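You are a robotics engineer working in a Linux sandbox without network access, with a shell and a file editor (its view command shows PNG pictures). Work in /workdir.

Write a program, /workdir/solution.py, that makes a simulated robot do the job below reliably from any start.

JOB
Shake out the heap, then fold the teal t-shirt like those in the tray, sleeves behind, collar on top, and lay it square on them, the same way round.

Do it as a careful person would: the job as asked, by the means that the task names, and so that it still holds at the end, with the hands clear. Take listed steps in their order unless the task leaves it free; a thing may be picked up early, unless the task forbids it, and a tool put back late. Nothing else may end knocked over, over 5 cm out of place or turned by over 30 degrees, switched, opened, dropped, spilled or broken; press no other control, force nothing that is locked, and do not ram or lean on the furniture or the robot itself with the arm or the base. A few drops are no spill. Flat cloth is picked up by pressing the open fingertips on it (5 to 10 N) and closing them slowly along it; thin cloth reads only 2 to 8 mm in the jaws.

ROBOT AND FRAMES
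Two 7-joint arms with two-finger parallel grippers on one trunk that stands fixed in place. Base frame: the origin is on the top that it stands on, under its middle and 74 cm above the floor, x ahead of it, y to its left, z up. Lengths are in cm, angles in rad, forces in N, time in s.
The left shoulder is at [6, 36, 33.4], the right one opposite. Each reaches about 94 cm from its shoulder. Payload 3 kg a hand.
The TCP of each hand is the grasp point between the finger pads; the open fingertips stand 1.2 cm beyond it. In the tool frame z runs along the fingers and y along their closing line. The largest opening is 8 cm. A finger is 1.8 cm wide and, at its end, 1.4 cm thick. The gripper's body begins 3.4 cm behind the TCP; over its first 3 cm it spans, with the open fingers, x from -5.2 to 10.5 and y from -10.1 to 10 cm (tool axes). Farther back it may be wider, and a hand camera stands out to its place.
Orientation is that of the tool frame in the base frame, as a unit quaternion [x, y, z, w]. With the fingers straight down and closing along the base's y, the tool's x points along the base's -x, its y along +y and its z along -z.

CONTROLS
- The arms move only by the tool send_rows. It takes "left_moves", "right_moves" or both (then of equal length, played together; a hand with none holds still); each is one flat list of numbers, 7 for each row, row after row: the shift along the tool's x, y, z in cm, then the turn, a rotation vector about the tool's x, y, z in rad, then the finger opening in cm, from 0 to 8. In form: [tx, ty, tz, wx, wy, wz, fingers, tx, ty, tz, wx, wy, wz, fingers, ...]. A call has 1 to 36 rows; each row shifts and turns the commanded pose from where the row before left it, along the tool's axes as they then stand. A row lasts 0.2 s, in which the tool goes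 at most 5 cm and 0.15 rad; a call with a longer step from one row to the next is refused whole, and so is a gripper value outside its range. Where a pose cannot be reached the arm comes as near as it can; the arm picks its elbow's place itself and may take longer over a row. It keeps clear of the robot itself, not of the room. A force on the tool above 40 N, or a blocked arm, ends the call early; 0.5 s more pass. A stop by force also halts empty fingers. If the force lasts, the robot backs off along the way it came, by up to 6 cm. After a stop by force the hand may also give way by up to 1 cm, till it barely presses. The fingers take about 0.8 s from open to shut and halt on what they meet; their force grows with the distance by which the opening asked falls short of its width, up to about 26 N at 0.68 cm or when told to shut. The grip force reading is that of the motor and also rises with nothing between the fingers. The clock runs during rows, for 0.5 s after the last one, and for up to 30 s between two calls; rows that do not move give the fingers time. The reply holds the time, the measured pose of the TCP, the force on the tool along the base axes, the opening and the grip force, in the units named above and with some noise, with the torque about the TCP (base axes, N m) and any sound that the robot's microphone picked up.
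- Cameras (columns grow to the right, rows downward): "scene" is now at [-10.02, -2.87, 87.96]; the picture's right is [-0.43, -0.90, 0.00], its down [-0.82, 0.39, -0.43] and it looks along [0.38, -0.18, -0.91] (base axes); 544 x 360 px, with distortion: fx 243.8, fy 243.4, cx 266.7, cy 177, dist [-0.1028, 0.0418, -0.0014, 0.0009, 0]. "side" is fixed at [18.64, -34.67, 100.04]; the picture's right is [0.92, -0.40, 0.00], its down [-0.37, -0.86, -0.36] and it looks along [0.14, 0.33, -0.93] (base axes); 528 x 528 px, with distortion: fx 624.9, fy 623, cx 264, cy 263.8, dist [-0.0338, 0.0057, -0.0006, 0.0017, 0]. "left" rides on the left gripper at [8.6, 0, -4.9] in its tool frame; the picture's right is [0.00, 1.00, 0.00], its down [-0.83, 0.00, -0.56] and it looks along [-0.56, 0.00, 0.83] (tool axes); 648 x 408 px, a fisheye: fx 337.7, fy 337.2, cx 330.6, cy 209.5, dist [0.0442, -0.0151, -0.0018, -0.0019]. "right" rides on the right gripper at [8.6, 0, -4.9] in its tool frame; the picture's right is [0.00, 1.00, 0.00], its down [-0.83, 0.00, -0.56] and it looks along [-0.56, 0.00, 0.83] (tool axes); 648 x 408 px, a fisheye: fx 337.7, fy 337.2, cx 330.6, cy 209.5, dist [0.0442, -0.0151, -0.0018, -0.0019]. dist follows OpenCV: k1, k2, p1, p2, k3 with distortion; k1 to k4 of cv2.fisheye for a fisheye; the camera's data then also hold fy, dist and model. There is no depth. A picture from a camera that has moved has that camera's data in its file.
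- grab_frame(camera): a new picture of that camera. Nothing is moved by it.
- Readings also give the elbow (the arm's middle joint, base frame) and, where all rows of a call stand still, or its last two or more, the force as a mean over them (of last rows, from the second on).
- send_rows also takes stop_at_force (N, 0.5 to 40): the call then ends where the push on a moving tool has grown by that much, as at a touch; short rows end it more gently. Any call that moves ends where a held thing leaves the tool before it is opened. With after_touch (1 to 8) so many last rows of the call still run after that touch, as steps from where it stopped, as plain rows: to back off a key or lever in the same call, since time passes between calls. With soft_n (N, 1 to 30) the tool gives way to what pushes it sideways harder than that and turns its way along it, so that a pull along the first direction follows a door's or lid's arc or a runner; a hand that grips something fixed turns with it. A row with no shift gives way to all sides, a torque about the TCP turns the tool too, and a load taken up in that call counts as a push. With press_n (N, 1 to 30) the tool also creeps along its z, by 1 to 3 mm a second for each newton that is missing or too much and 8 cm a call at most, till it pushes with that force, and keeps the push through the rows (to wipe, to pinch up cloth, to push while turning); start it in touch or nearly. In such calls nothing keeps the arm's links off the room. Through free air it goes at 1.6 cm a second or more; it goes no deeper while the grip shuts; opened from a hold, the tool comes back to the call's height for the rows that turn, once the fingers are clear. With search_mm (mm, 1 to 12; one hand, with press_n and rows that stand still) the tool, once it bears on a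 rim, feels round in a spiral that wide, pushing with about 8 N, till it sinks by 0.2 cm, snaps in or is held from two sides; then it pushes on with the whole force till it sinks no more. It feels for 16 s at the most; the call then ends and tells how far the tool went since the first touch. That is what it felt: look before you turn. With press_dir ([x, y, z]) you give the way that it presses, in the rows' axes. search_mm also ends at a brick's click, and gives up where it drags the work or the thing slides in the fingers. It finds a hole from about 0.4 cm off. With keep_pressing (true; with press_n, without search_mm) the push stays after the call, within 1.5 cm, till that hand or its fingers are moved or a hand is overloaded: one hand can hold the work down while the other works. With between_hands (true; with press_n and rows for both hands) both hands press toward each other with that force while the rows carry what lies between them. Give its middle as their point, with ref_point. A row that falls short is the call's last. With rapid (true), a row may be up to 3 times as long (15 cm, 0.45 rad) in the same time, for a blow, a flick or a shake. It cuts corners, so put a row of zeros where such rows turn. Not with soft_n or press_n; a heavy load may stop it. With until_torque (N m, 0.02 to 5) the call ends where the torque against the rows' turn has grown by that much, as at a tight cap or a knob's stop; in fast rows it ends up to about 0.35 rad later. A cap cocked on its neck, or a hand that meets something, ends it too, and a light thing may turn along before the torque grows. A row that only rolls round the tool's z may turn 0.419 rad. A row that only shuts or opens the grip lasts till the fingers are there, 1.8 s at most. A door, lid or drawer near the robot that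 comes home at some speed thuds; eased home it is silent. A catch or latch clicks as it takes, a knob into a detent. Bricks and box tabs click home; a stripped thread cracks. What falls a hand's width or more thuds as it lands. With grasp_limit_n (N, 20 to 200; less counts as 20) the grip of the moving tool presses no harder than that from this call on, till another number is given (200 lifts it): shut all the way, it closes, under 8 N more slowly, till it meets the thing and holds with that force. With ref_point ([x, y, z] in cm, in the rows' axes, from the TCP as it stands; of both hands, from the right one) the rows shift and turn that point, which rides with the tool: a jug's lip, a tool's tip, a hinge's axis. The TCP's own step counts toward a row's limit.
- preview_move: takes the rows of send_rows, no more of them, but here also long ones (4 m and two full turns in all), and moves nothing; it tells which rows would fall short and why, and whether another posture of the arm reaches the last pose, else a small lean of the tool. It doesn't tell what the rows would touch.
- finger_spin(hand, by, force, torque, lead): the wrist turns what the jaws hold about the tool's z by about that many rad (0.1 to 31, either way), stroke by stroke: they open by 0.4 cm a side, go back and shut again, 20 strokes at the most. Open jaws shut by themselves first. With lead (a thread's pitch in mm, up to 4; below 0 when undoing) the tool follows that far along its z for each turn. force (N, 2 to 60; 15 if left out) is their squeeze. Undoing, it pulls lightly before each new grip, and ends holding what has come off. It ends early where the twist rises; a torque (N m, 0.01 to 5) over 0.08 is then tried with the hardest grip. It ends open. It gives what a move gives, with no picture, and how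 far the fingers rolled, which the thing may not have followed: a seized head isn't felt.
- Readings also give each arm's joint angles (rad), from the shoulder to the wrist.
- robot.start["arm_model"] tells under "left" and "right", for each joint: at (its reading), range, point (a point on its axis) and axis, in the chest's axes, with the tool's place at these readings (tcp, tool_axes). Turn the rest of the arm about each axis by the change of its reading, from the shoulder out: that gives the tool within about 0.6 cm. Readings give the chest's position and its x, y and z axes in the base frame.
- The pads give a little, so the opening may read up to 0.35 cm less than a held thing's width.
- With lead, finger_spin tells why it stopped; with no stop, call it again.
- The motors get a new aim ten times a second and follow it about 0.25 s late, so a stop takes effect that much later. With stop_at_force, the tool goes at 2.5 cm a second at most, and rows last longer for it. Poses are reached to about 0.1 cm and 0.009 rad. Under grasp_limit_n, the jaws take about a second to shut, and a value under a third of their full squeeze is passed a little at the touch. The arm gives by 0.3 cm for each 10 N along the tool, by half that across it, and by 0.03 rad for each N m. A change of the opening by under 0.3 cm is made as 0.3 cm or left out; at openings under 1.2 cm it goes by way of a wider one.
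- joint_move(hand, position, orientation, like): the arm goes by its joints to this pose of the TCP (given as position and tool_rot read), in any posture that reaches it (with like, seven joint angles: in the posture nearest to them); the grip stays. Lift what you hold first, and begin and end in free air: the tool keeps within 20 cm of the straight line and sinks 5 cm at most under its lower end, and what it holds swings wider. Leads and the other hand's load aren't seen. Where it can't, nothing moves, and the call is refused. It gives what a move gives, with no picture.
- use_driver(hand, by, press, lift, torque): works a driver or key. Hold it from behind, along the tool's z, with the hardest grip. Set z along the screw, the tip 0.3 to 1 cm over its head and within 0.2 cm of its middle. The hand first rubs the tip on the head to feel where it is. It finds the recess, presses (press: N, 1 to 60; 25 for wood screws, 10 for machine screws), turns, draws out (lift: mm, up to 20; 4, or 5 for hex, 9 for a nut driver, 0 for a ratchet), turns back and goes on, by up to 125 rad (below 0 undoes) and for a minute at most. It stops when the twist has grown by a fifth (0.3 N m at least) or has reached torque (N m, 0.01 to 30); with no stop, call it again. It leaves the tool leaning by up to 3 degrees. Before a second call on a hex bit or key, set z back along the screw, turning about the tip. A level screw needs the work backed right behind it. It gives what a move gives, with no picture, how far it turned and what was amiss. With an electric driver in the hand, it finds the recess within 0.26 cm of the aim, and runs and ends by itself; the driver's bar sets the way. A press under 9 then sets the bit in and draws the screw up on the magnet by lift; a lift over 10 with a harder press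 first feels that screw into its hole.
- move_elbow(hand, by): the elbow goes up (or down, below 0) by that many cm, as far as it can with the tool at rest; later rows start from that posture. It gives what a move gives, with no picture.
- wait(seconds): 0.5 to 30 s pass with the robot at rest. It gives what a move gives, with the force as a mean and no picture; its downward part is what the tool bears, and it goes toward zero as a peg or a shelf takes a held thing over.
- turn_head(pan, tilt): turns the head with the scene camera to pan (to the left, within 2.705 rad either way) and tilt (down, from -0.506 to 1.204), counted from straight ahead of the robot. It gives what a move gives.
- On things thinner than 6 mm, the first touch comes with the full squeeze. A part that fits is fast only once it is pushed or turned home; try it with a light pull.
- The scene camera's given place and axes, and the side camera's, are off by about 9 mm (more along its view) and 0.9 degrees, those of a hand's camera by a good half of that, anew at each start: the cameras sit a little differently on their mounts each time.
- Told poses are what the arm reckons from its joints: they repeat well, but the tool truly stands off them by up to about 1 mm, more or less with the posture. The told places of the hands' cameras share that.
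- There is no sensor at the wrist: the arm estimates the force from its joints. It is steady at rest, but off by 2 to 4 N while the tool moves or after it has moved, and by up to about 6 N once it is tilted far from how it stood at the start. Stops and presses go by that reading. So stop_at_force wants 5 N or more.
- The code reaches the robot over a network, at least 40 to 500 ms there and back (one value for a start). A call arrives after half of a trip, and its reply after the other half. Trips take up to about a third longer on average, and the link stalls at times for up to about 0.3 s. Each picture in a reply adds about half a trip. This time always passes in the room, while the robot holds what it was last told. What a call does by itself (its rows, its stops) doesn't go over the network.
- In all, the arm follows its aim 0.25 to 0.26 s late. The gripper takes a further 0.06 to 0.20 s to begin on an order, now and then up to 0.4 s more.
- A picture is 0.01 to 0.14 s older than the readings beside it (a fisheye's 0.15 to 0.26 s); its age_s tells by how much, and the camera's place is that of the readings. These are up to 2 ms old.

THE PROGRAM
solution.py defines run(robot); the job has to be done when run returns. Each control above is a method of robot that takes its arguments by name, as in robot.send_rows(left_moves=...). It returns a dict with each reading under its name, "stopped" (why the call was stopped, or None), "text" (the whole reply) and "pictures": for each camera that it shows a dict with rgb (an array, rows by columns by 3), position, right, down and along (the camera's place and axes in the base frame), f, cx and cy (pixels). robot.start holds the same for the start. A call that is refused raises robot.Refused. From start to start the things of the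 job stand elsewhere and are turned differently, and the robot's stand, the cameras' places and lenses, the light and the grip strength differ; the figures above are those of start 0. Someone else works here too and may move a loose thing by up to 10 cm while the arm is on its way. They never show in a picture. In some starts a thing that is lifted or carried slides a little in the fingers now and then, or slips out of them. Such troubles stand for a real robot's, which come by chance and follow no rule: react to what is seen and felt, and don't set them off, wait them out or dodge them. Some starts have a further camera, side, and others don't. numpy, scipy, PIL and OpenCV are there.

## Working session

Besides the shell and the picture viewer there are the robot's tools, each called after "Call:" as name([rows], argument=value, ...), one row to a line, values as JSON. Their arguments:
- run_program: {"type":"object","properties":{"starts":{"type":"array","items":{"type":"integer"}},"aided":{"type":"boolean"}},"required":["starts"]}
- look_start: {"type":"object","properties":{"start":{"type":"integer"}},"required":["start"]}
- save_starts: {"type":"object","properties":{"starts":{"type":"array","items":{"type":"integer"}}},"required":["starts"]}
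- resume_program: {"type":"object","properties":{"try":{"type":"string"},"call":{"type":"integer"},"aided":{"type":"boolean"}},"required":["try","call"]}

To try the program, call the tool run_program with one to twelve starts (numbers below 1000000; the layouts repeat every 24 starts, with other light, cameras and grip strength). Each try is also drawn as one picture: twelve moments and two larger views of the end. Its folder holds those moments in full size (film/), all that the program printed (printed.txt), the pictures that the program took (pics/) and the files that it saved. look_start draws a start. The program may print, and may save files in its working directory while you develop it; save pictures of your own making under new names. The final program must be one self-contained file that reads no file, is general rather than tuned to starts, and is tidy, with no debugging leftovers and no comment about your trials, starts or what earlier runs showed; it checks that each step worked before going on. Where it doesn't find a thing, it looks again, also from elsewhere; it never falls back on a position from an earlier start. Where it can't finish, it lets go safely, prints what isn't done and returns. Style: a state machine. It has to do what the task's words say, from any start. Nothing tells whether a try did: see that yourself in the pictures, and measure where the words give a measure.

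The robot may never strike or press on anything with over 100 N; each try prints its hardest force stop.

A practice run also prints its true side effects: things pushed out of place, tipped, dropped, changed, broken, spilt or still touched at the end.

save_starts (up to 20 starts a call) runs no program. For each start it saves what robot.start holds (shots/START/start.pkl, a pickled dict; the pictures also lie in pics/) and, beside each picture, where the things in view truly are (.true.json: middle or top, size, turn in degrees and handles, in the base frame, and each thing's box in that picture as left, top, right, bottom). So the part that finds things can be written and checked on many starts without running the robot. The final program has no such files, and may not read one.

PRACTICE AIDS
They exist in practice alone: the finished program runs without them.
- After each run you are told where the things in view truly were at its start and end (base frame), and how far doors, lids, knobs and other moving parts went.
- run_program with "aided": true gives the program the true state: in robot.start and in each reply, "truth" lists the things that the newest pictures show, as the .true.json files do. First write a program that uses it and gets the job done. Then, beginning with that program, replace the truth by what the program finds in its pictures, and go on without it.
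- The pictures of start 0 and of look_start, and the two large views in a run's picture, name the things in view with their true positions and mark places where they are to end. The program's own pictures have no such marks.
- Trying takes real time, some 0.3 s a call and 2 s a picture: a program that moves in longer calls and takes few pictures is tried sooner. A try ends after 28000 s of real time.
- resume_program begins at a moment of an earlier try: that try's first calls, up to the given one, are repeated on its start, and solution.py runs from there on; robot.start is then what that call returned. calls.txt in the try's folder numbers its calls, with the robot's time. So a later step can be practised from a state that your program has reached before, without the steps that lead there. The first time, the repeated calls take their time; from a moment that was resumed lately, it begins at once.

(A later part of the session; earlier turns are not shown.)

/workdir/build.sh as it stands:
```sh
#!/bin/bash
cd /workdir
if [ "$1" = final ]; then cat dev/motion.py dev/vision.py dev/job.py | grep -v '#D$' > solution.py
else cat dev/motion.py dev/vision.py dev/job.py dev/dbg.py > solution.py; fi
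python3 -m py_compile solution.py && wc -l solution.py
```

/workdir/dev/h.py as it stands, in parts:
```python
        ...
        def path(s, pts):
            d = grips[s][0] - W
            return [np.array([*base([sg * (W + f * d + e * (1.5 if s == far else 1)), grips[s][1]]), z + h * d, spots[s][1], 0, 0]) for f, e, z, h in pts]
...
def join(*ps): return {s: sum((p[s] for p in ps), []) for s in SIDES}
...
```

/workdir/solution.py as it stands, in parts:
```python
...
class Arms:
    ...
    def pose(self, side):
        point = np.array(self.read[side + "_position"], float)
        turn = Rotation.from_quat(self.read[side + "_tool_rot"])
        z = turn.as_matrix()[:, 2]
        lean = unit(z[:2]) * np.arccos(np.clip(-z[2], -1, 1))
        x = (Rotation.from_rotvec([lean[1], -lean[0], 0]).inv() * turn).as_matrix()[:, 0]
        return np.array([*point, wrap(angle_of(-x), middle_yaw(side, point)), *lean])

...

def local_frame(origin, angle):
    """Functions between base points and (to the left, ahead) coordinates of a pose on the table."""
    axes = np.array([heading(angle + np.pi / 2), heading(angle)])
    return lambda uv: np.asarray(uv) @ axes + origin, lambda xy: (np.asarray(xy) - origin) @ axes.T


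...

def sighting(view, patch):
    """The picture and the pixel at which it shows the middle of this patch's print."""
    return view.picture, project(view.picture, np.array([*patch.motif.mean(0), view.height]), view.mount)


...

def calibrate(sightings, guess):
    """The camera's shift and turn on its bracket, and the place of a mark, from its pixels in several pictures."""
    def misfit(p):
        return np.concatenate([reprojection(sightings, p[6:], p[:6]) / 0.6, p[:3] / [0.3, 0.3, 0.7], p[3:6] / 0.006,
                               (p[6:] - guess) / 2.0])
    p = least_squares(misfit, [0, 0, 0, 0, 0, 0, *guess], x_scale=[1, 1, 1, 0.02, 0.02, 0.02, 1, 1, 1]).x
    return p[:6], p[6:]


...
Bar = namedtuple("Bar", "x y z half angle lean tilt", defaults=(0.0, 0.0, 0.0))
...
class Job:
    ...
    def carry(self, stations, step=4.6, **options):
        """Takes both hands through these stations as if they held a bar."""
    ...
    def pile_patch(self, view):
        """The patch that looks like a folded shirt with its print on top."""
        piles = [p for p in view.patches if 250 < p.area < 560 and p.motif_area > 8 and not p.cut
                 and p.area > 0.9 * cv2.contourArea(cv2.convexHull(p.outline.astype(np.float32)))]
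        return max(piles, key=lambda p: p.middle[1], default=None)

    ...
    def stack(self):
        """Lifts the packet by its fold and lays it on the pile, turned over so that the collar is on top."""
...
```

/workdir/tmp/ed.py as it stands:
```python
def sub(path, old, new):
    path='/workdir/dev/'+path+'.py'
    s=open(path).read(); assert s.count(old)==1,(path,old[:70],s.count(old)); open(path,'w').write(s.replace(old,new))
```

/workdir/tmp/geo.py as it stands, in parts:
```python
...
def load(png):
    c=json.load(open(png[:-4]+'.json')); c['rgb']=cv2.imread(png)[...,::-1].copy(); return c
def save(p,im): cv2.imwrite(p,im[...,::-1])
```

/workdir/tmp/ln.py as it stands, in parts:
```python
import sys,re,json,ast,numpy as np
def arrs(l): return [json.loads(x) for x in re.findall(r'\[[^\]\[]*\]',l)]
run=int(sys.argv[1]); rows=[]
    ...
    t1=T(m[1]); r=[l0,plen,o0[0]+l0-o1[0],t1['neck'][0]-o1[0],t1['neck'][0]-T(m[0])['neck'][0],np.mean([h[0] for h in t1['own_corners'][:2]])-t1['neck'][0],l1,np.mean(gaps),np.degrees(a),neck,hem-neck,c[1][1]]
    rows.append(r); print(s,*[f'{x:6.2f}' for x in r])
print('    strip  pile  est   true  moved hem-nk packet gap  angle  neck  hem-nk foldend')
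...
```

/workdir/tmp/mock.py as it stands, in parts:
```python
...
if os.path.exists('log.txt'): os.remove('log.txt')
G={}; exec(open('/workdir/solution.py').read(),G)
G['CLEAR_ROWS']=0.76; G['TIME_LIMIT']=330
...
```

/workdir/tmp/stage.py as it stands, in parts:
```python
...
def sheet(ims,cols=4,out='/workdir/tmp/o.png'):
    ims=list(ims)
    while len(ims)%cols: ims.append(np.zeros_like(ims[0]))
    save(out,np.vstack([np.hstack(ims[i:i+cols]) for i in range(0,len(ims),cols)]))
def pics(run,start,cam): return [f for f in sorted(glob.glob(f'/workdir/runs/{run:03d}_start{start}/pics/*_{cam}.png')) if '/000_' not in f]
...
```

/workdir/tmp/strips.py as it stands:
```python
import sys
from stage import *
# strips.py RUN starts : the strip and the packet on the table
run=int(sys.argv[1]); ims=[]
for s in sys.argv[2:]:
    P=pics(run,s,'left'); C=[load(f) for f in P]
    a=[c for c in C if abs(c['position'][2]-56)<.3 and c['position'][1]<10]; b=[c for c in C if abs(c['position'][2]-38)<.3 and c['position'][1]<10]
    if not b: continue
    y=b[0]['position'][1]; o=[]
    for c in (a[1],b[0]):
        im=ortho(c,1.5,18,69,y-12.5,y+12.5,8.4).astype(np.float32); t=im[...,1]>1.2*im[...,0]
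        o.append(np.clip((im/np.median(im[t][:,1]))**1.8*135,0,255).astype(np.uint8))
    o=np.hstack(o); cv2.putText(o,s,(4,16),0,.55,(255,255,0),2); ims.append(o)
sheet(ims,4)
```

View /workdir/runs/057_start192/film.png

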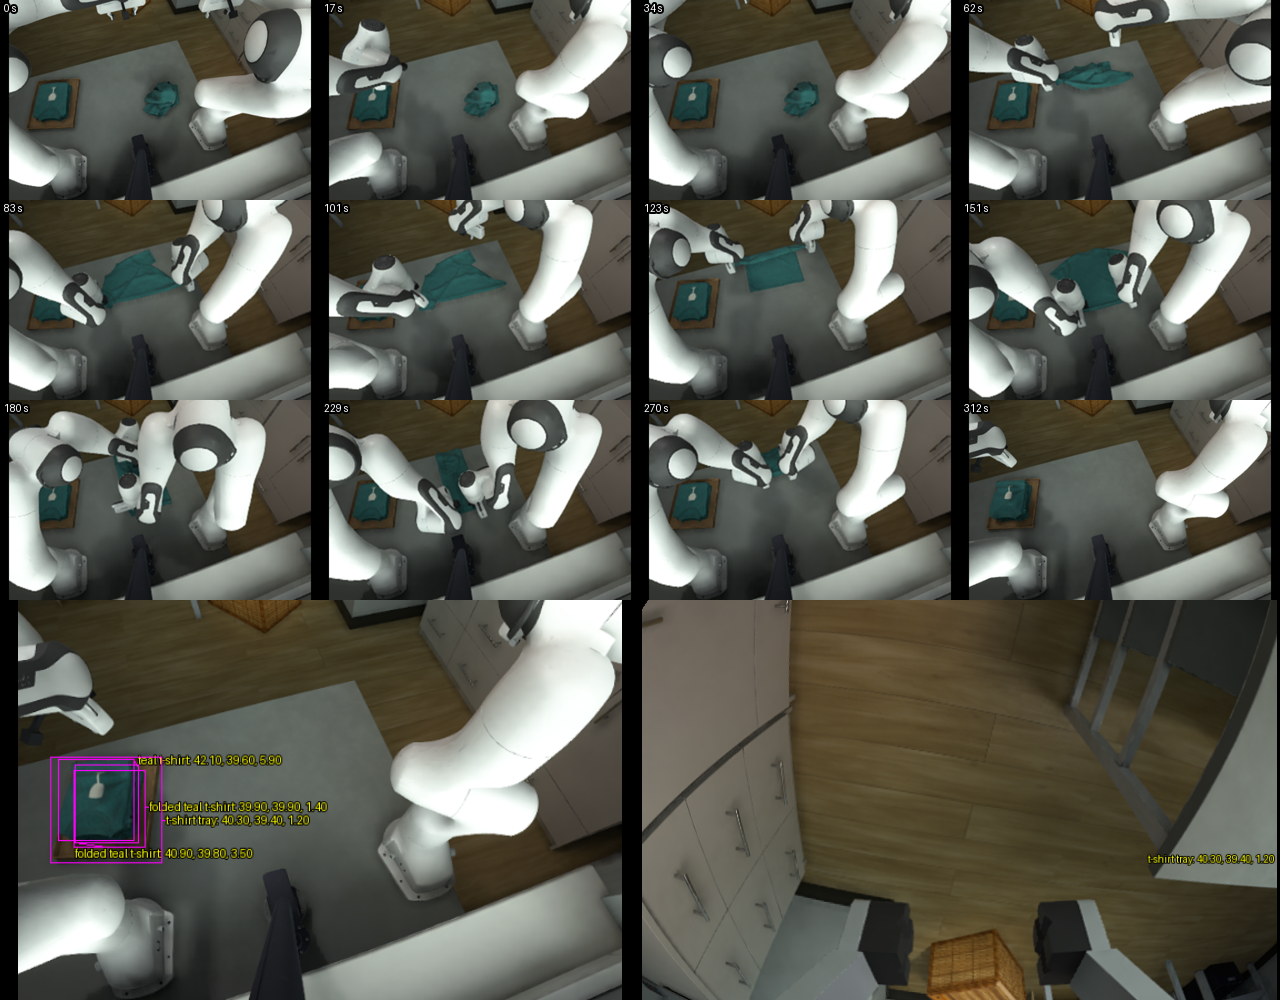

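```bash
mkdir -p /workdir/tmp/truth && cd /workdir/tmp && cat > truth/057.txt <<'E'
192 40.9 39.8 77  42.1 39.6 31.4 42.8 29.9 36.0 33.1 47.4
193 44.3 39.1 104 46.0 39.4 35.3 35.2 38.9 31.7 35.1 40.8
194 47.0 35.5 85  47.3 35.3 36.2 34.3 36.1 29.7 37.8 44.3
195 42.5 38.6 77  42.3 38.4 31.6 41.5 31.3 35.4 33.4 45.5
196 50.2 41.4 91  51.9 41.4 40.8 40.3 42.7 34.8 44.1 46.4
197 41.0 39.7 94  42.5 39.4 31.5 39.2 33.2 31.7 33.5 43.4
198 47.6 35.8 96  49.2 35.8 39.2 32.8 38.5 31.1 37.2 38.0
199 47.2 33.8 109 49.6 34.2 40.0 29.6 40.7 25.1 37.1 34.3
200 42.9 39.7 91  43.3 39.5 32.6 39.6 33.9 31.3 33.3 44.0
201 41.3 39.0 100 41.5 38.8 30.9 36.1 32.6 30.2 29.9 41.1
202 43.6 40.3 97  45.2 40.5 35.1 37.6 35.1 31.6 33.1 45.5
203 48.0 33.7 83  49.6 33.1 39.0 33.6 37.8 29.4 38.8 40.5
E
cat > top2.py <<'E'
import sys
from stage import *
# top2.py RUN [starts] : no log needed; the last look at the pile in the true frame of its top shirt (truth/RUN.txt)
run=int(sys.argv[1]); only=sys.argv[2:]
G={}; exec(open('/workdir/solution.py').read(),G)
ims=[]
for line in open(f'truth/{run:03d}.txt'):
    w=line.split(); s=w[0]
    if only and s not in only: continue
    v=np.array(w[1:],float); mid=v[:2]; pa=np.radians(v[2]-90)
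    tb,tl=G['local_frame'](mid,pa)
    C=[load(f) for f in pics(run,s,'left')]
    S=[]
    for c in C[:8]:
        V=G['TopView'](c,4.0,np.zeros(6)); p=G['Job'].pile_patch(None,V)
        if p is not None and np.linalg.norm(p.middle-mid)<5: S.append(G['sighting'](V,p)); pr=p.motif.mean(0)
        if len(S)==6: break
    mount,mark=G['calibrate'](S,np.array([*pr,4.0]))
    cam=[k for k in C if abs(k['position'][2]-42)<.5 and np.linalg.norm(np.array(k['position'][:2])-mid)<8][-1]
    V=G['TopView'](cam,6.0,mount); p=min(V.patches,key=lambda p:np.linalg.norm(p.middle-mid)); uv=tl(p.outline)
    f=lambda q:np.round(tl(q),1).tolist()
    print(s,'centre',f(v[3:5]),'neck',f(v[5:7]),'hems',f(v[7:9]),f(v[9:11]),'outline',np.round(uv.min(0),1),np.round(uv.max(0),1),'pile top',round(mark[2],1))
    k=11 if not only else 16; U,W=np.meshgrid(np.arange(-15,15,1/k),np.arange(-16,16,1/k))
    px=G['project'](cam,np.dstack([tb(np.stack([U,W],-1)),np.full_like(U,6.0)]),mount).astype(np.float32)
    im=cv2.remap(cam['rgb'],px[...,0],px[...,1],cv2.INTER_CUBIC).astype(np.float32); im=np.clip((im/np.median(im[...,1]))**1.4*125,0,255).astype(np.uint8)
    cv2.rectangle(im,(int((15-9.45)*k),int((16-11.45)*k)),(int((15+9.45)*k),int((16+11.45)*k)),(255,255,0),1); cv2.putText(im,s,(4,16),0,.6,(255,255,0),2)
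    n=tl(v[5:7]); cv2.circle(im,(int((15+n[0])*k),int((16+n[1])*k)),3,(255,0,0),-1); ims.append(im)
sheet(ims,4 if not only else min(3,len(ims)))
E
python3 top2.py 57
```

```text
192 centre [0.1, 1.2] neck [0.8, -9.9] hems [-6.2, -9.9] [5.7, -9.3] outline [ -9.5 -10.6] [ 9.2 11.4] pile top 3.9
193 centre [-0.1, 1.7] neck [-1.6, -9.7] hems [-5.9, -7.0] [3.9, -8.5] outline [ -9.5 -11. ] [ 8.9 11.8] pile top 3.9
194 centre [-0.2, 0.3] neck [-2.1, -10.7] hems [-6.7, -10.4] [8.0, -9.9] outline [-10.6 -12.5] [10.9 10. ] pile top 3.7
195 centre [-0.2, -0.1] neck [0.4, -11.3] hems [-5.6, -10.2] [4.7, -10.4] outline [-10.4 -11.7] [ 9.7 10. ] pile top 3.8
196 centre [-0.0, 1.7] neck [-0.9, -9.4] hems [-6.5, -7.6] [5.1, -6.0] outline [-10.3 -10.7] [ 9.7 11.4] pile top 3.9
197 centre [-0.4, 1.5] neck [0.2, -9.5] hems [-7.4, -8.3] [4.2, -7.2] outline [-10.  -10.5] [ 8.8 11.4] pile top 3.8
198 centre [-0.2, 1.6] neck [-2.1, -8.7] hems [-3.7, -9.5] [3.3, -10.1] outline [ -9.8 -10.5] [ 8.9 11.5] pile top 3.9
199 centre [-0.4, 2.4] neck [-1.6, -8.2] hems [-6.1, -9.0] [3.8, -9.4] outline [-9.5 -9.9] [ 8.4 11.9] pile top 3.9
200 centre [-0.2, 0.4] neck [0.1, -10.3] hems [-8.2, -9.1] [4.5, -9.5] outline [-10.4 -11.3] [ 9.2 10.6] pile top 3.9
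201 centre [-0.2, 0.2] neck [-1.1, -10.7] hems [-7.2, -10.1] [4.0, -10.9] outline [-10.3 -12.6] [ 9.3 10.4] pile top 3.8
202 centre [0.0, 1.6] neck [-1.6, -8.8] hems [-7.6, -9.5] [6.4, -9.8] outline [-10.2 -10.2] [10.2 11.7] pile top 3.9
203 centre [-0.4, 1.7] neck [-1.2, -8.9] hems [-5.5, -9.6] [5.6, -10.0] outline [ -9.3 -10.3] [10.  11.2] pile top 3.9
```

View /workdir/tmp/o.png

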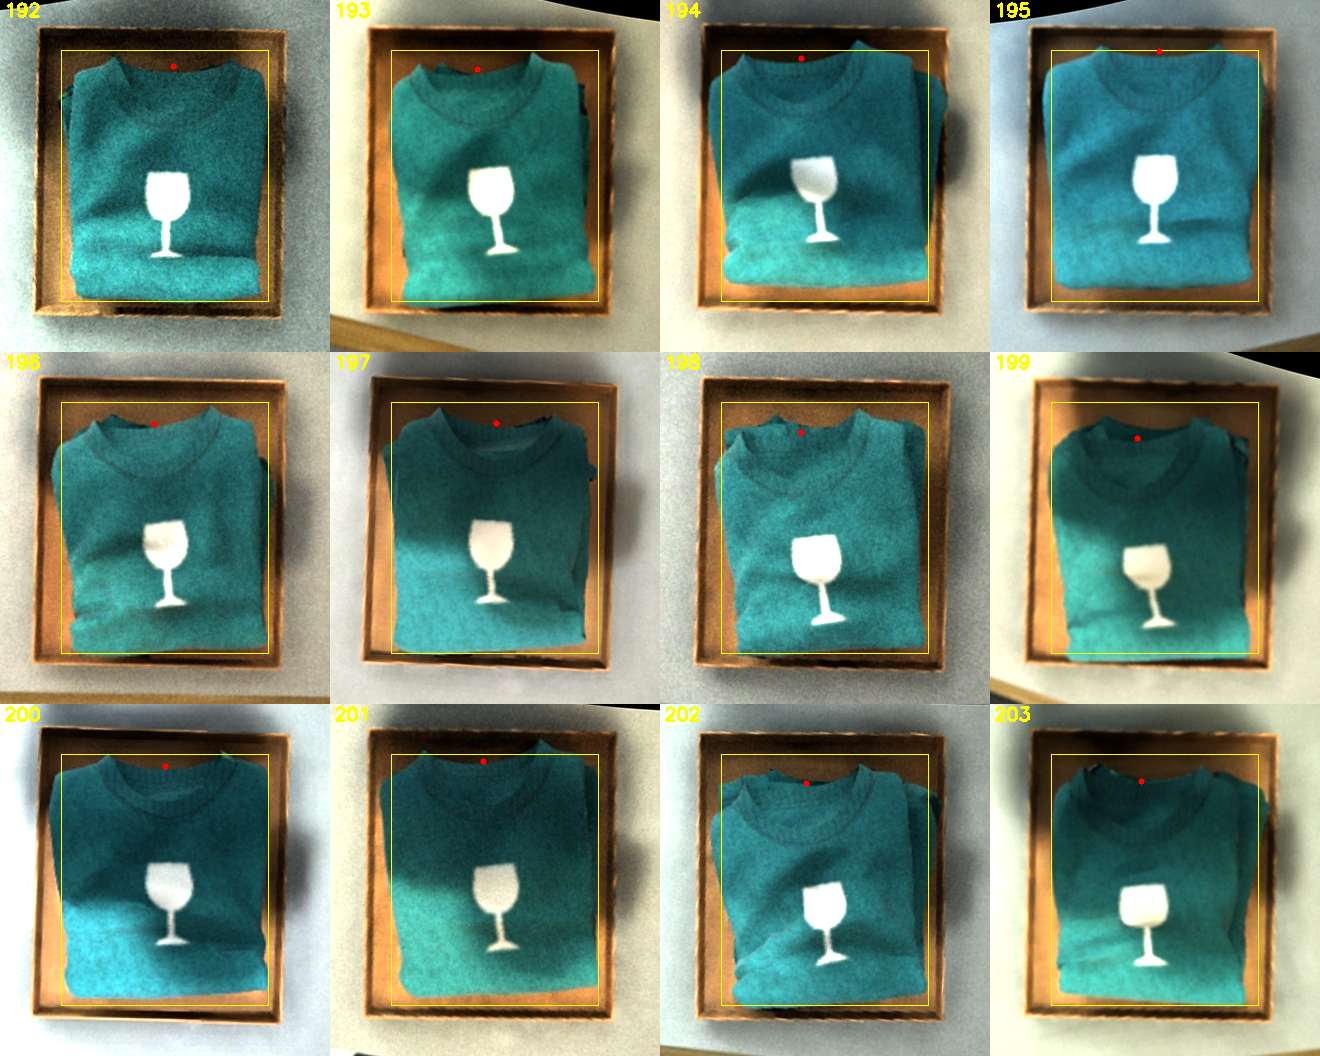

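```bash
cd /workdir/tmp && python3 strips.py 57 192 193 194 195 196 197 198 199 200 201 202 203; cd ..; for s in 152 153 154 155 156 157 158 159 160 161 162 188; do echo "== $s"; grep -E '^(skew|measure|half|neck)' runs/056_start$s/log.txt | tail -5 | cut -c1-110; done
```

```text
== 152
neck 0.35 41.81 0.34
half [-0.1, 0.69] -1.5 0.43 9.07
measure [20.2, -8.72] 0.0 width 17.67 length 43.63 out 0.28
measure [43.2, -8.63] 0.01 width 18.73 length 22.02 out 0.15
skew [7.8, 7.96]
== 153
neck 1.28 41.42 0.33
half [-0.38, 0.88] -1.61 0.36 9.54
measure [20.84, -8.77] 0.01 width 17.64 length 43.73 out 0.3
measure [43.0, -8.06] -0.04 width 18.31 length 22.13 out 0.22
skew [7.07, 8.77]
== 154
neck 0.96 40.5 0.48
half [-1.11, 0.53] -0.52 0.36 9.25
measure [20.08, -8.62] -0.03 width 16.59 length 43.11 out 0.41
measure [42.02, -9.25] -0.01 width 17.15 length 22.42 out 0.21
skew [6.44, 8.11]
== 155
neck 1.22 40.11 0.54
half [-0.85, -0.17] 1.09 0.41 9.96
measure [21.8, -11.42] -0.03 width 17.15 length 43.19 out 0.37
measure [44.97, -11.6] -0.03 width 17.68 length 24.31 out 0.71
skew [8.22, 8.17]
== 156
neck 0.43 41.73 0.46
half [-0.11, 0.09] -0.98 0.5 10.09
measure [21.61, -9.02] 0.0 width 19.15 length 44.03 out 0.3
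measure [44.59, -9.17] 0.04 width 19.61 length 22.0 out 0.16
skew [8.97, 8.76]
== 157
neck 0.47 41.16 0.4
half [-0.55, 0.52] -0.83 0.49 9.45
measure [20.76, -7.42] -0.02 width 18.13 length 43.47 out 0.23
measure [43.39, -8.67] 0.04 width 19.21 length 21.73 out 0.24
skew [8.8, 8.89]
== 158
neck -0.31 41.08 0.47
half [-0.93, 0.43] -1.76 0.49 10.28
measure [21.56, -11.05] -0.01 width 18.14 length 44.16 out 0.19
measure [43.51, -11.4] 0.02 width 19.0 length 23.54 out 0.28
skew [7.84, 9.34]
== 159
neck -0.0 40.49 0.59
half [-0.96, 0.42] 1.06 0.37 8.49
measure [21.7, -8.72] -0.04 width 17.09 length 43.37 out 0.29
measure [44.0, -9.46] -0.04 width 17.76 length 22.55 out 0.16
skew [7.13, 7.47]
== 160
neck 1.53 41.32 0.46
half [-0.41, 0.35] -1.14 0.46 9.24
measure [21.66, -9.87] -0.02 width 17.99 length 43.76 out 0.31
measure [43.51, -10.22] -0.02 width 18.95 length 22.39 out 0.34
skew [7.85, 8.76]
== 161
neck 0.65 42.14 0.46
half [-0.09, 0.14] -2.71 0.54 11.66
measure [21.6, -8.08] -0.02 width 18.3 length 44.27 out 0.6
measure [43.66, -8.2] -0.02 width 19.23 length 23.1 out 0.16
skew [8.82, 8.4]
== 162
neck 0.55 40.94 0.46
half [-0.59, 0.84] -1.55 0.41 9.9
measure [22.57, -8.04] -0.08 width 17.91 length 43.53 out 0.22
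measure [44.61, -10.26] -0.02 width 19.06 length 23.1 out 0.38
skew [8.05, 8.04]
== 188
half [-0.47, 0.52] 0.67 0.14 9.33
measure [20.12, -8.98] 0.03 width 17.63 length 41.08 out 0.16
measure [39.22, -7.71] -0.02 width 19.3 length 21.83 out 0.48
skew [5.77, 9.56]
```

View /workdir/tmp/o.png

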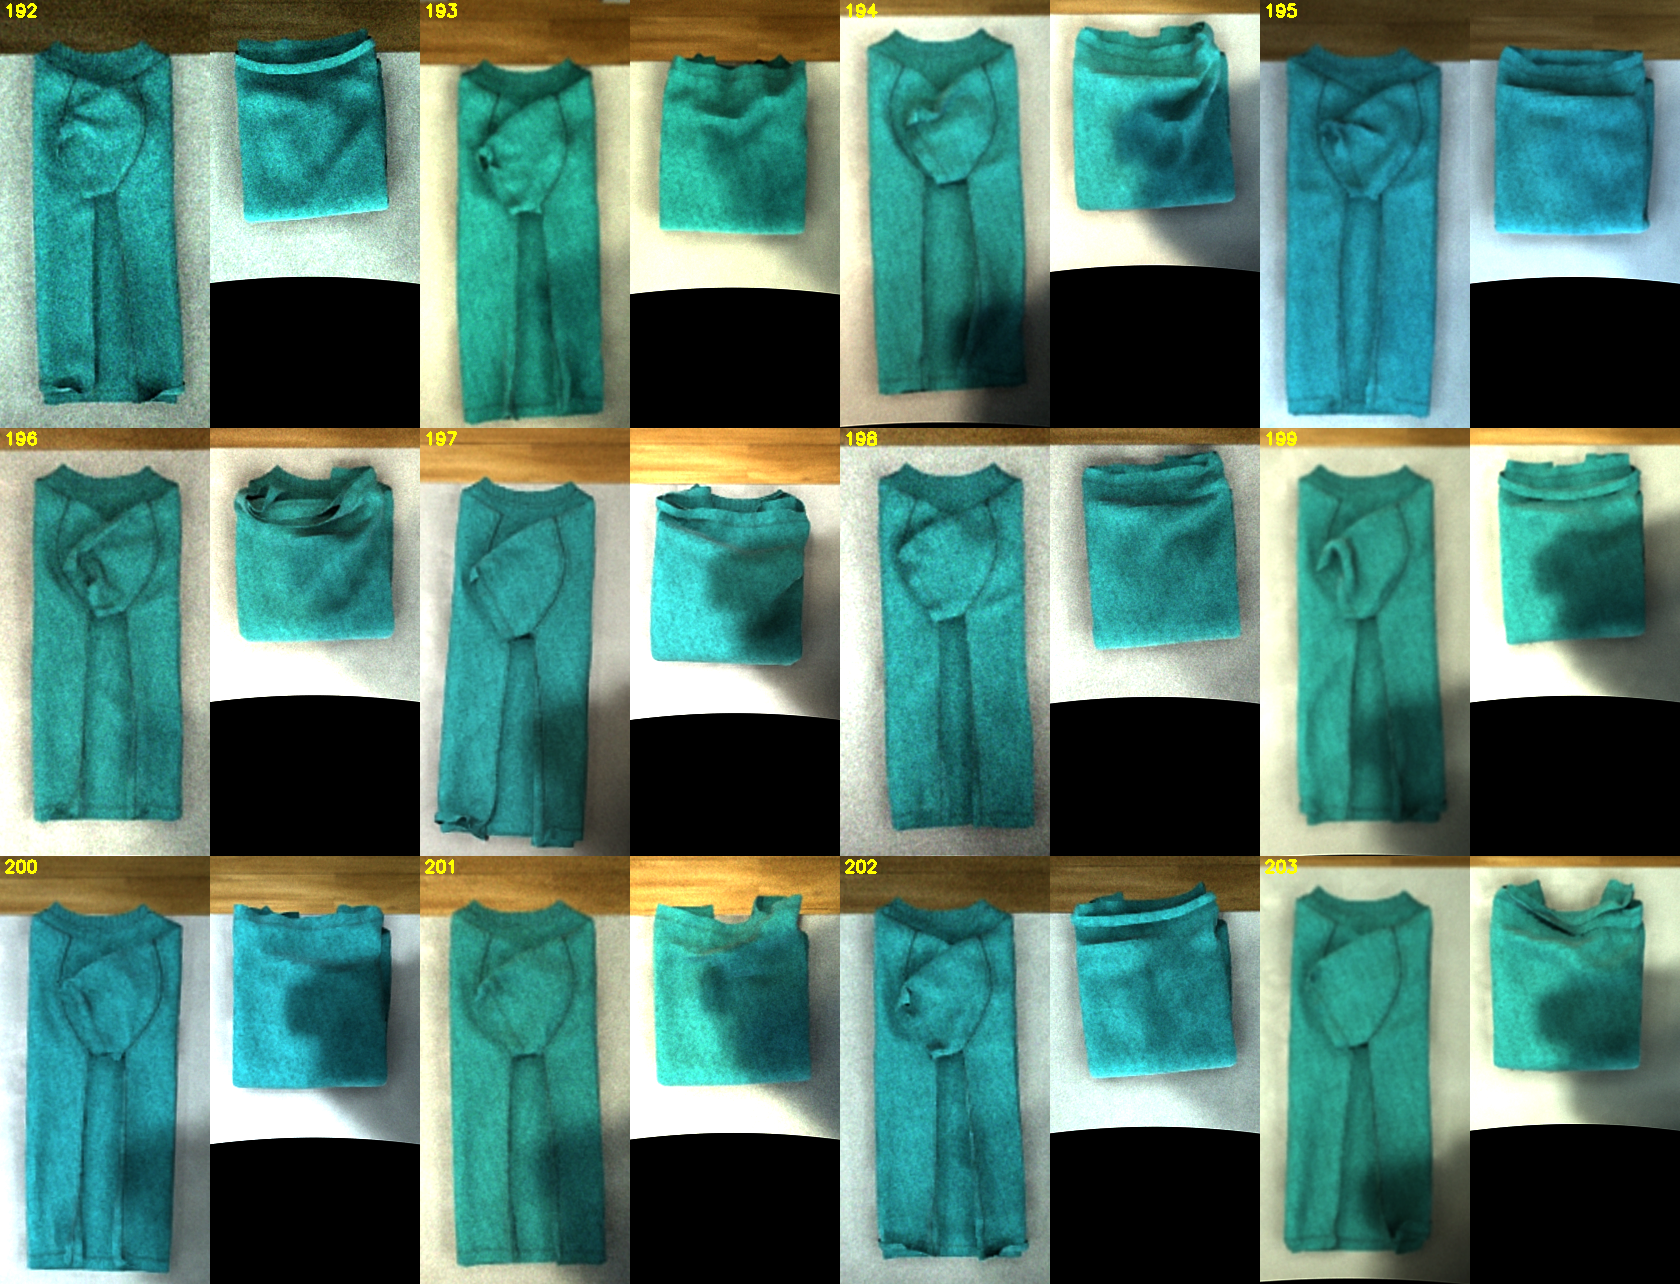

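```bash
cd /workdir && ls runs | sed 's/_start.*//' | sort | uniq -c | tail -16 | tr '\n' ' '; echo; grep -E 'TRUTH|^measure|^skew|STATE (fold_hem|stack|check)|landed|lifted|over|stacked' runs/056_start162/log.txt | tail -22 | cut -c1-260
```

```text
     12 042       1 043      12 044       1 045      12 046       1 047      12 048       1 049      12 050      12 051       1 052       1 053       1 054       1 055      12 056      12 057 
  TRUTH  {'centre': [44.8, -11.6, 0.5], 'top_z': 2.6, 'own_corners': [[21.4, -22.6, 0.2], [23.6, -4.9, 2.6], [55.6, -14.4, 2.5], [53.8, -33.8, 0.2]], 'neck': [64.7, -9.7, 0.2], 'lies_open': 0.75}
[STATE fold_hem] t=250.7 real=1923 L [24.38, -10.66, 15.03, -0.08, -0.0, 0.0] gap=3.06 F=[1.6, -0.4, 1.0] E=[11.0, 24.0, 63.0] R [54.35, -5.31, 16.14, -0.08, 0.0, -0.01] gap=3.04 F=[0.0, 1.1, -2.3] E=[21.0, -28.0, 61.0]
  TRUTH  {'centre': [45.2, -9.6, 0.7], 'top_z': 2.7, 'own_corners': [[22.1, -12.4, 1.6], [23.9, -5.6, 2.3], [55.8, -13.2, 2.1], [55.1, -6.0, 2.6]], 'neck': [64.8, -11.3, 0.2], 'lies_open': 0.52}
measure [22.57, -8.04] -0.08 width 17.91 length 43.53 out 0.22
[landed] t=281.9 real=2093 L [63.06, -4.14, 5.71, -1.65, -0.4, -0.1] gap=0.51 F=[3.4, -0.9, 0.6] E=[32.0, 19.0, 43.0] R [61.93, -18.11, 5.69, 1.49, -0.34, 0.19] gap=0.51 F=[-1.2, 0.7, -0.3] E=[34.0, -44.0, 49.0]
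[STATE stack] t=285.5 real=2136 L [64.18, -4.18, 17.96, -1.65, -0.4, -0.1] gap=3.52 F=[1.9, -1.3, 1.3] E=[31.0, 20.0, 47.0] R [63.02, -18.17, 17.88, 1.49, -0.35, 0.19] gap=3.52 F=[-1.1, 0.2, -0.7] E=[30.0, -43.0, 54.0]
  TRUTH  {'centre': [54.3, -10.5, 1.3], 'top_z': 4.0, 'own_corners': [[67.4, -15.2, 0.2], [66.2, -7.7, 0.3], [55.0, -14.0, 1.8], [55.3, -5.8, 1.5]], 'neck': [64.0, -11.8, 0.2], 'lies_open': 0.28}
  TRUTH  {'centre': [54.3, -10.5, 1.3], 'top_z': 4.0, 'own_corners': [[67.4, -15.2, 0.2], [66.2, -7.7, 0.3], [55.0, -14.0, 1.8], [55.3, -5.8, 1.5]], 'neck': [64.0, -11.8, 0.2], 'lies_open': 0.28}
measure [44.61, -10.26] -0.02 width 19.06 length 23.1 out 0.38
[lifted] t=316.6 real=2299 L [58.95, -3.42, 31.06, -1.62, 0.0, -0.15] gap=0.83 F=[1.1, -1.2, 1.9] E=[21.0, 27.0, 61.0] R [58.33, -18.39, 31.09, 1.52, -0.0, 0.15] gap=0.85 F=[-0.7, 0.8, 0.7] E=[14.0, -34.0, 65.0]
  TRUTH  {'centre': [59.5, -10.6, 22.4], 'top_z': 32.1, 'own_corners': [[60.6, -16.4, 9.9], [61.1, -6.5, 11.6], [59.2, -14.1, 20.5], [59.5, -5.9, 21.9]], 'neck': [59.4, -10.9, 11.6], 'lies_open': 0.09}
  TRUTH  {'centre': [59.4, -10.6, 22.4], 'top_z': 32.1, 'own_corners': [[60.5, -16.4, 9.9], [61.1, -6.5, 11.6], [59.2, -14.1, 20.5], [59.5, -5.9, 21.9]], 'neck': [59.3, -10.9, 11.6], 'lies_open': 0.09}
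skew [8.05, 8.04]
[over] t=329.4 real=2396 L [31.92, 44.17, 30.34, -1.4, -0.35, -0.2] gap=0.81 F=[2.3, -1.5, 0.6] E=[-5.0, 36.0, 64.0] R [34.4, 29.31, 30.47, 1.73, -0.3, 0.1] gap=0.83 F=[-1.4, 0.9, -1.1] E=[19.0, -16.0, 55.0]
  TRUTH  {'centre': [32.9, 37.0, 21.7], 'top_z': 31.4, 'own_corners': [[35.0, 31.2, 8.9], [32.7, 41.2, 10.7], [33.4, 33.4, 19.7], [31.6, 41.5, 20.8]], 'neck': [32.1, 36.7, 10.8], 'lies_open': 0.08}
[stacked] t=336.0 real=2473 L [55.35, 48.18, 8.9, -1.4, -0.4, -0.05] gap=0.81 F=[3.8, -2.1, 2.0] E=[28.0, 39.0, 58.0] R [57.91, 33.29, 9.07, 1.75, 0.25, 0.55] gap=0.76 F=[-0.9, 0.2, -1.3] E=[27.0, -12.0, 38.0]
[STATE check] t=339.9 real=2523 L [56.35, 48.4, 21.18, -1.4, -0.4, -0.05] gap=3.52 F=[2.9, 0.5, 1.5] E=[23.0, 38.0, 61.0] R [59.08, 33.52, 21.3, 1.75, 0.25, 0.55] gap=3.54 F=[0.1, -0.4, -1.8] E=[26.0, -13.0, 44.0]
  TRUTH  {'centre': [51.1, 39.8, 5.8], 'top_z': 7.9, 'own_corners': [[41.6, 30.2, 6.0], [39.5, 41.8, 5.2], [49.9, 35.4, 5.7], [48.2, 43.8, 5.5]], 'neck': [40.9, 36.4, 5.3], 'lies_open': 0.27}
  TRUTH  {'centre': [51.1, 39.8, 5.8], 'top_z': 7.9, 'own_corners': [[41.6, 30.2, 6.0], [39.5, 41.8, 5.2], [49.9, 35.4, 5.7], [48.2, 43.8, 5.5]], 'neck': [40.9, 36.4, 5.3], 'lies_open': 0.27}
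check [-10.73, -10.65] [9.58, 12.34] 404.88 23.6 print 0.23 0.67 3.24 overhang 1.9
  TRUTH  {'centre': [51.1, 39.8, 5.8], 'top_z': 7.9, 'own_corners': [[41.6, 30.2, 6.0], [39.5, 41.8, 5.2], [49.9, 35.4, 5.7], [48.2, 43.8, 5.5]], 'neck': [40.9, 36.4, 5.3], 'lies_open': 0.27}
  TRUTH  {'centre': [51.1, 39.8, 5.8], 'top_z': 7.9, 'own_corners': [[41.6, 30.2, 6.0], [39.5, 41.8, 5.2], [49.9, 35.4, 5.7], [48.2, 43.8, 5.5]], 'neck': [40.9, 36.4, 5.3], 'lies_open': 0.27}
```

```bash
cd /workdir/tmp && cat > lat.py <<'E'
import sys,re,json,ast,os
from stage import *
# lat.py RUN : lateral offsets step by step, from the program's own pictures
G={}; exec(open('/workdir/solution.py').read(),G)
def arrs(l): return [json.loads(x) for x in re.findall(r'\[[^\]\[]*\]',l)]
def mount_of(C):
    S=[]
    for c in C[:8]:
        V=G['TopView'](c,4.0,np.zeros(6)); p=G['Job'].pile_patch(None,V)
        if p is not None and p.middle[1]>20: S.append(G['sighting'](V,p)); pr=p.motif.mean(0)
        if len(S)==6: break
    return G['calibrate'](S,np.array([*pr,4.0]))[0]
def big(V): return [p for p in V.patches if p.middle[1]<15][0]
rows=[]
for run in map(int,sys.argv[1:]):
  T={}
  if os.path.exists(f'truth/{run:03d}.txt'): T={l.split()[0]:np.array(l.split()[1:],float) for l in open(f'truth/{run:03d}.txt')}
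  for d in sorted(glob.glob(f'/workdir/runs/{run:03d}_start*')):
    s=d.split('start')[1]; F=pics(run,s,'left'); C=[load(f) for f in F]; m=mount_of(C)
    ib=[i for i,c in enumerate(C) if abs(c['position'][2]-38)<.3 and c['position'][1]<10]
    if not ib: continue
    ib=ib[-1]; ia=[i for i,c in enumerate(C[:ib]) if abs(c['position'][2]-56)<.3 and c['position'][1]<10][-1]
    a=big(G['TopView'](C[ia],1.0,m)); mid,ang,w,l=G['box_of'](a,0.0); tb,tl=G['local_frame'](mid,ang)
    def ext(p,v0,v1):
        u,v=tl(p.outline).T; k=(v>v0)&(v<v1); return np.array([np.median(u[k&(u>5)]),np.median(u[k&(u<-5)])])
    sh=ext(a,l/2-9,l/2-4); hem=ext(a,-l/2+1,-l/2+5); midd=ext(a,0,4)
    b=big(G['TopView'](C[ib],2.0,m)); v=tl(b.outline)[:,1]
    pe=ext(b,l/2-9,l/2-4); pf=ext(b,v.min()+2,v.min()+5)
    if s in T: t=T[s]; pm,pa,neck,cen=t[:2],np.radians(t[2]-90),t[5:7],t[3:5]
    else:
        L=open(d+'/log.txt').read().split('\n'); p=[x for x in L if x.startswith('pile')][-1]; pm=np.array(arrs(p)[0]); pa=np.radians(float(p.split(']')[1].split()[0]))
        x=[x for x in L if 'TRUTH' in x][-1]; t=ast.literal_eval(x[x.index('{'):]); neck,cen=np.array(t['neck'][:2]),np.array(t['centre'][:2])
    tl=G['local_frame'](pm,pa)[1]
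    cam=[k for k in C if abs(k['position'][2]-42)<.5 and np.linalg.norm(np.array(k['position'][:2])-pm)<8][-1]
    f=min(G['TopView'](cam,6.0,m).patches,key=lambda p:np.linalg.norm(p.middle-pm))
    fe=ext(f,-8,-4); ff=ext(f,5,8.5)
    # what the hands saw of the hanging packet
    r=[np.degrees(ang),sh.mean(),hem.mean(),*(pe-sh),pf.mean(),np.degrees(pa),tl(neck)[0],*fe,*ff]
    rows.append(r); print(run,s,' '.join(f'{x:6.1f}' for x in r))
print('         ang  shmid hemmid  dL     dR   foldmid  pile   neck   cL     cR     fL     fR')
print('mean   ',' '.join(f'{x:6.2f}' for x in np.mean(rows,0))); print('sd     ',' '.join(f'{x:6.2f}' for x in np.std(rows,0)))
np.save('lat.npy',rows)
E
python3 lat.py 56 57
```

```text
56 152   -0.1   -0.1   -0.0    0.8   -0.2    0.1    1.1    0.2    8.7   -9.6    8.6   -8.3
56 153    0.8   -0.1   -0.1   -0.2   -0.2    0.4    9.8   -0.0    8.6   -9.3    8.2   -8.5
56 154   -1.8   -0.1   -0.1    0.4    0.4    0.2    7.1    0.0    8.2   -8.5    8.2   -8.0
56 155   -1.5   -0.0   -0.1    1.1    0.0    0.1   -6.6   -0.9    9.5   -8.9    7.9   -8.4
56 156    0.2   -0.0    0.0    0.1    0.6   -0.1   11.8   -1.1    8.6  -10.7    9.6   -8.2
56 157   -0.6   -0.1   -0.0    0.4   -0.6   -0.8    3.9    0.5   10.2   -9.8    9.2   -8.5
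56 158   -0.4   -0.0   -0.1    0.2    0.2   -0.1    6.6   -0.2   10.4   -9.5    8.9   -8.3
56 159   -2.3   -0.0    0.1    0.3   -0.1    0.1    8.8   -1.4    8.7   -9.4    8.0   -8.4
56 160   -1.3   -0.2   -0.1    0.4   -0.1    0.2   -2.1    0.7    8.8   -9.5    9.1   -8.1
56 161   -1.1   -0.1   -0.1    0.0    0.4    0.1    8.4   -0.6    9.2  -10.8    9.0   -8.8
56 162   -4.2   -0.1   -0.1    0.9   -0.3   -0.2    9.4   -1.6    9.3  -10.3    8.9   -8.3
56 188    2.0   -0.1   -0.1    0.4   -0.9    0.5    5.9   -0.9   10.1   -9.5    8.6   -8.9
57 192    1.7   -0.1   -0.2    0.5    0.0    0.0  -13.0    0.8    9.1   -9.2    8.0   -8.3
57 193    1.2   -0.0   -0.2    0.4   -0.0    0.6   14.0   -1.6    7.9   -9.3    8.2   -8.1
57 194    1.5    0.0   -0.0    0.4    0.2    0.1   -5.0   -2.1   10.7  -10.5    9.1   -8.8
57 195   -1.1    0.0    0.1    0.0   -0.1    0.1  -13.0    0.4    9.6  -10.2    8.3   -9.1
57 196    0.1   -0.1   -0.1    0.8   -0.2    0.1    1.0   -0.9    8.8  -10.0    8.7   -8.2
57 197   -3.4    0.0   -0.2    1.1    0.1    0.5    4.0    0.2    8.3   -9.7    7.8   -8.8
57 198    2.2   -0.0   -0.2    0.2   -0.0   -0.3    6.0   -2.1    8.8   -9.6    8.4   -8.0
57 199    1.3   -0.1   -0.2    0.8    0.2    0.2   19.0   -1.6    8.2   -9.3    7.8   -8.1
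57 200   -1.3   -0.1   -0.2    0.5    0.2    0.2    1.0    0.1    9.2  -10.3    8.8   -8.8
57 201    1.8   -0.1   -0.1    0.4   -0.2    0.1   10.0   -1.1    9.2  -10.0    9.0   -8.4
57 202    1.6   -0.1   -0.1    0.7   -0.5   -0.5    7.0   -1.6    9.9   -9.8    8.7   -8.0
57 203   -0.6   -0.0   -0.0    1.2   -0.1    0.4   -7.0   -1.2    9.8   -9.2    7.8   -8.6
         ang  shmid hemmid  dL     dR   foldmid  pile   neck   cL     cR     fL     fR
mean     -0.23  -0.06  -0.08   0.49  -0.04   0.09   3.67  -0.67   9.16  -9.70   8.53  -8.41
sd        1.69   0.04   0.07   0.36   0.32   0.32   7.94   0.88   0.73   0.56   0.50   0.32
```

```bash
cd /workdir/tmp && cat > p3.py <<'E'
from ed import sub
sub('job', """        self.carry([Bar(*to_base([0, a * end - drawn]), z, half, angle, lean) for a, z, lean in arc], 3.0, rest=1)
""", """        landing = np.array([-0.35, end])
        self.carry([Bar(*to_base(a * landing - [0, drawn]), z, half, angle, lean) for a, z, lean in arc], 3.0, rest=1)
""")
sub('job', "(shoulders[0] - shoulders[1] + 0.2) / 25.0", "(shoulders[0] - shoulders[1] - 0.2) / 25.0")
E
python3 p3.py && cd .. && ./build.sh && python3 tmp/mock.py 2>&1 | tail -4 | cut -c1-200; ./build.sh final; awk 'length>120{print FILENAME": "FNR": "length}' solution.py; diff solution.py old/final_057.py; cp solution.py old/final_058.py
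```

```text
1171 solution.py
[landed] t=341.1 real=3 L [57.26, 1.42, 5.6, -1.57, -0.4, -0.15] gap=0.4 F=[0.0, 0.0, 0.0] E=[19.0, 26.0, 62.0] R [57.34, -14.39, 5.6, 1.58, -0.4, 0.1] gap=0.4 F=[0.0, 0.0, 0.0] E=[-4.0, -33.0, 64.0]
[STATE withdraw] t=344.8 real=3 L [58.36, 1.43, 17.8, -1.57, -0.4, -0.15] gap=3.5 F=[0.0, 0.0, 0.0] E=[19.0, 26.0, 62.0] R [58.44, -14.39, 17.8, 1.58, -0.4, 0.1] gap=3.5 F=[0.0, 0.0, 0.0] E=[-4.0, -33

3.0935821533203125
1120 solution.py
1006,1007c1006
<         landing = np.array([-0.35, end])
<         self.carry([Bar(*to_base(a * landing - [0, drawn]), z, half, angle, lean) for a, z, lean in arc], 3.0, rest=1)
---
>         self.carry([Bar(*to_base([0, a * end - drawn]), z, half, angle, lean) for a, z, lean in arc], 3.0, rest=1)
1053c1052
<         return np.clip((shoulders[0] - shoulders[1] - 0.2) / 25.0, -0.16, 0.16)
---
>         return np.clip((shoulders[0] - shoulders[1] + 0.2) / 25.0, -0.16, 0.16)
```

```bash
cd /workdir/tmp && python3 - <<'E'
from ed import sub
sub('job', "Takes the pile's place and size from its patch; the print lies toward the collar.", "Takes the pile's place and size from its patch, and the way from collar to fold from where its print lies.")
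E
cd .. && ./build.sh final; awk 'length>120{print FILENAME": "FNR": "length}' solution.py; cp solution.py old/final_058.py
```

```text
1120 solution.py
```

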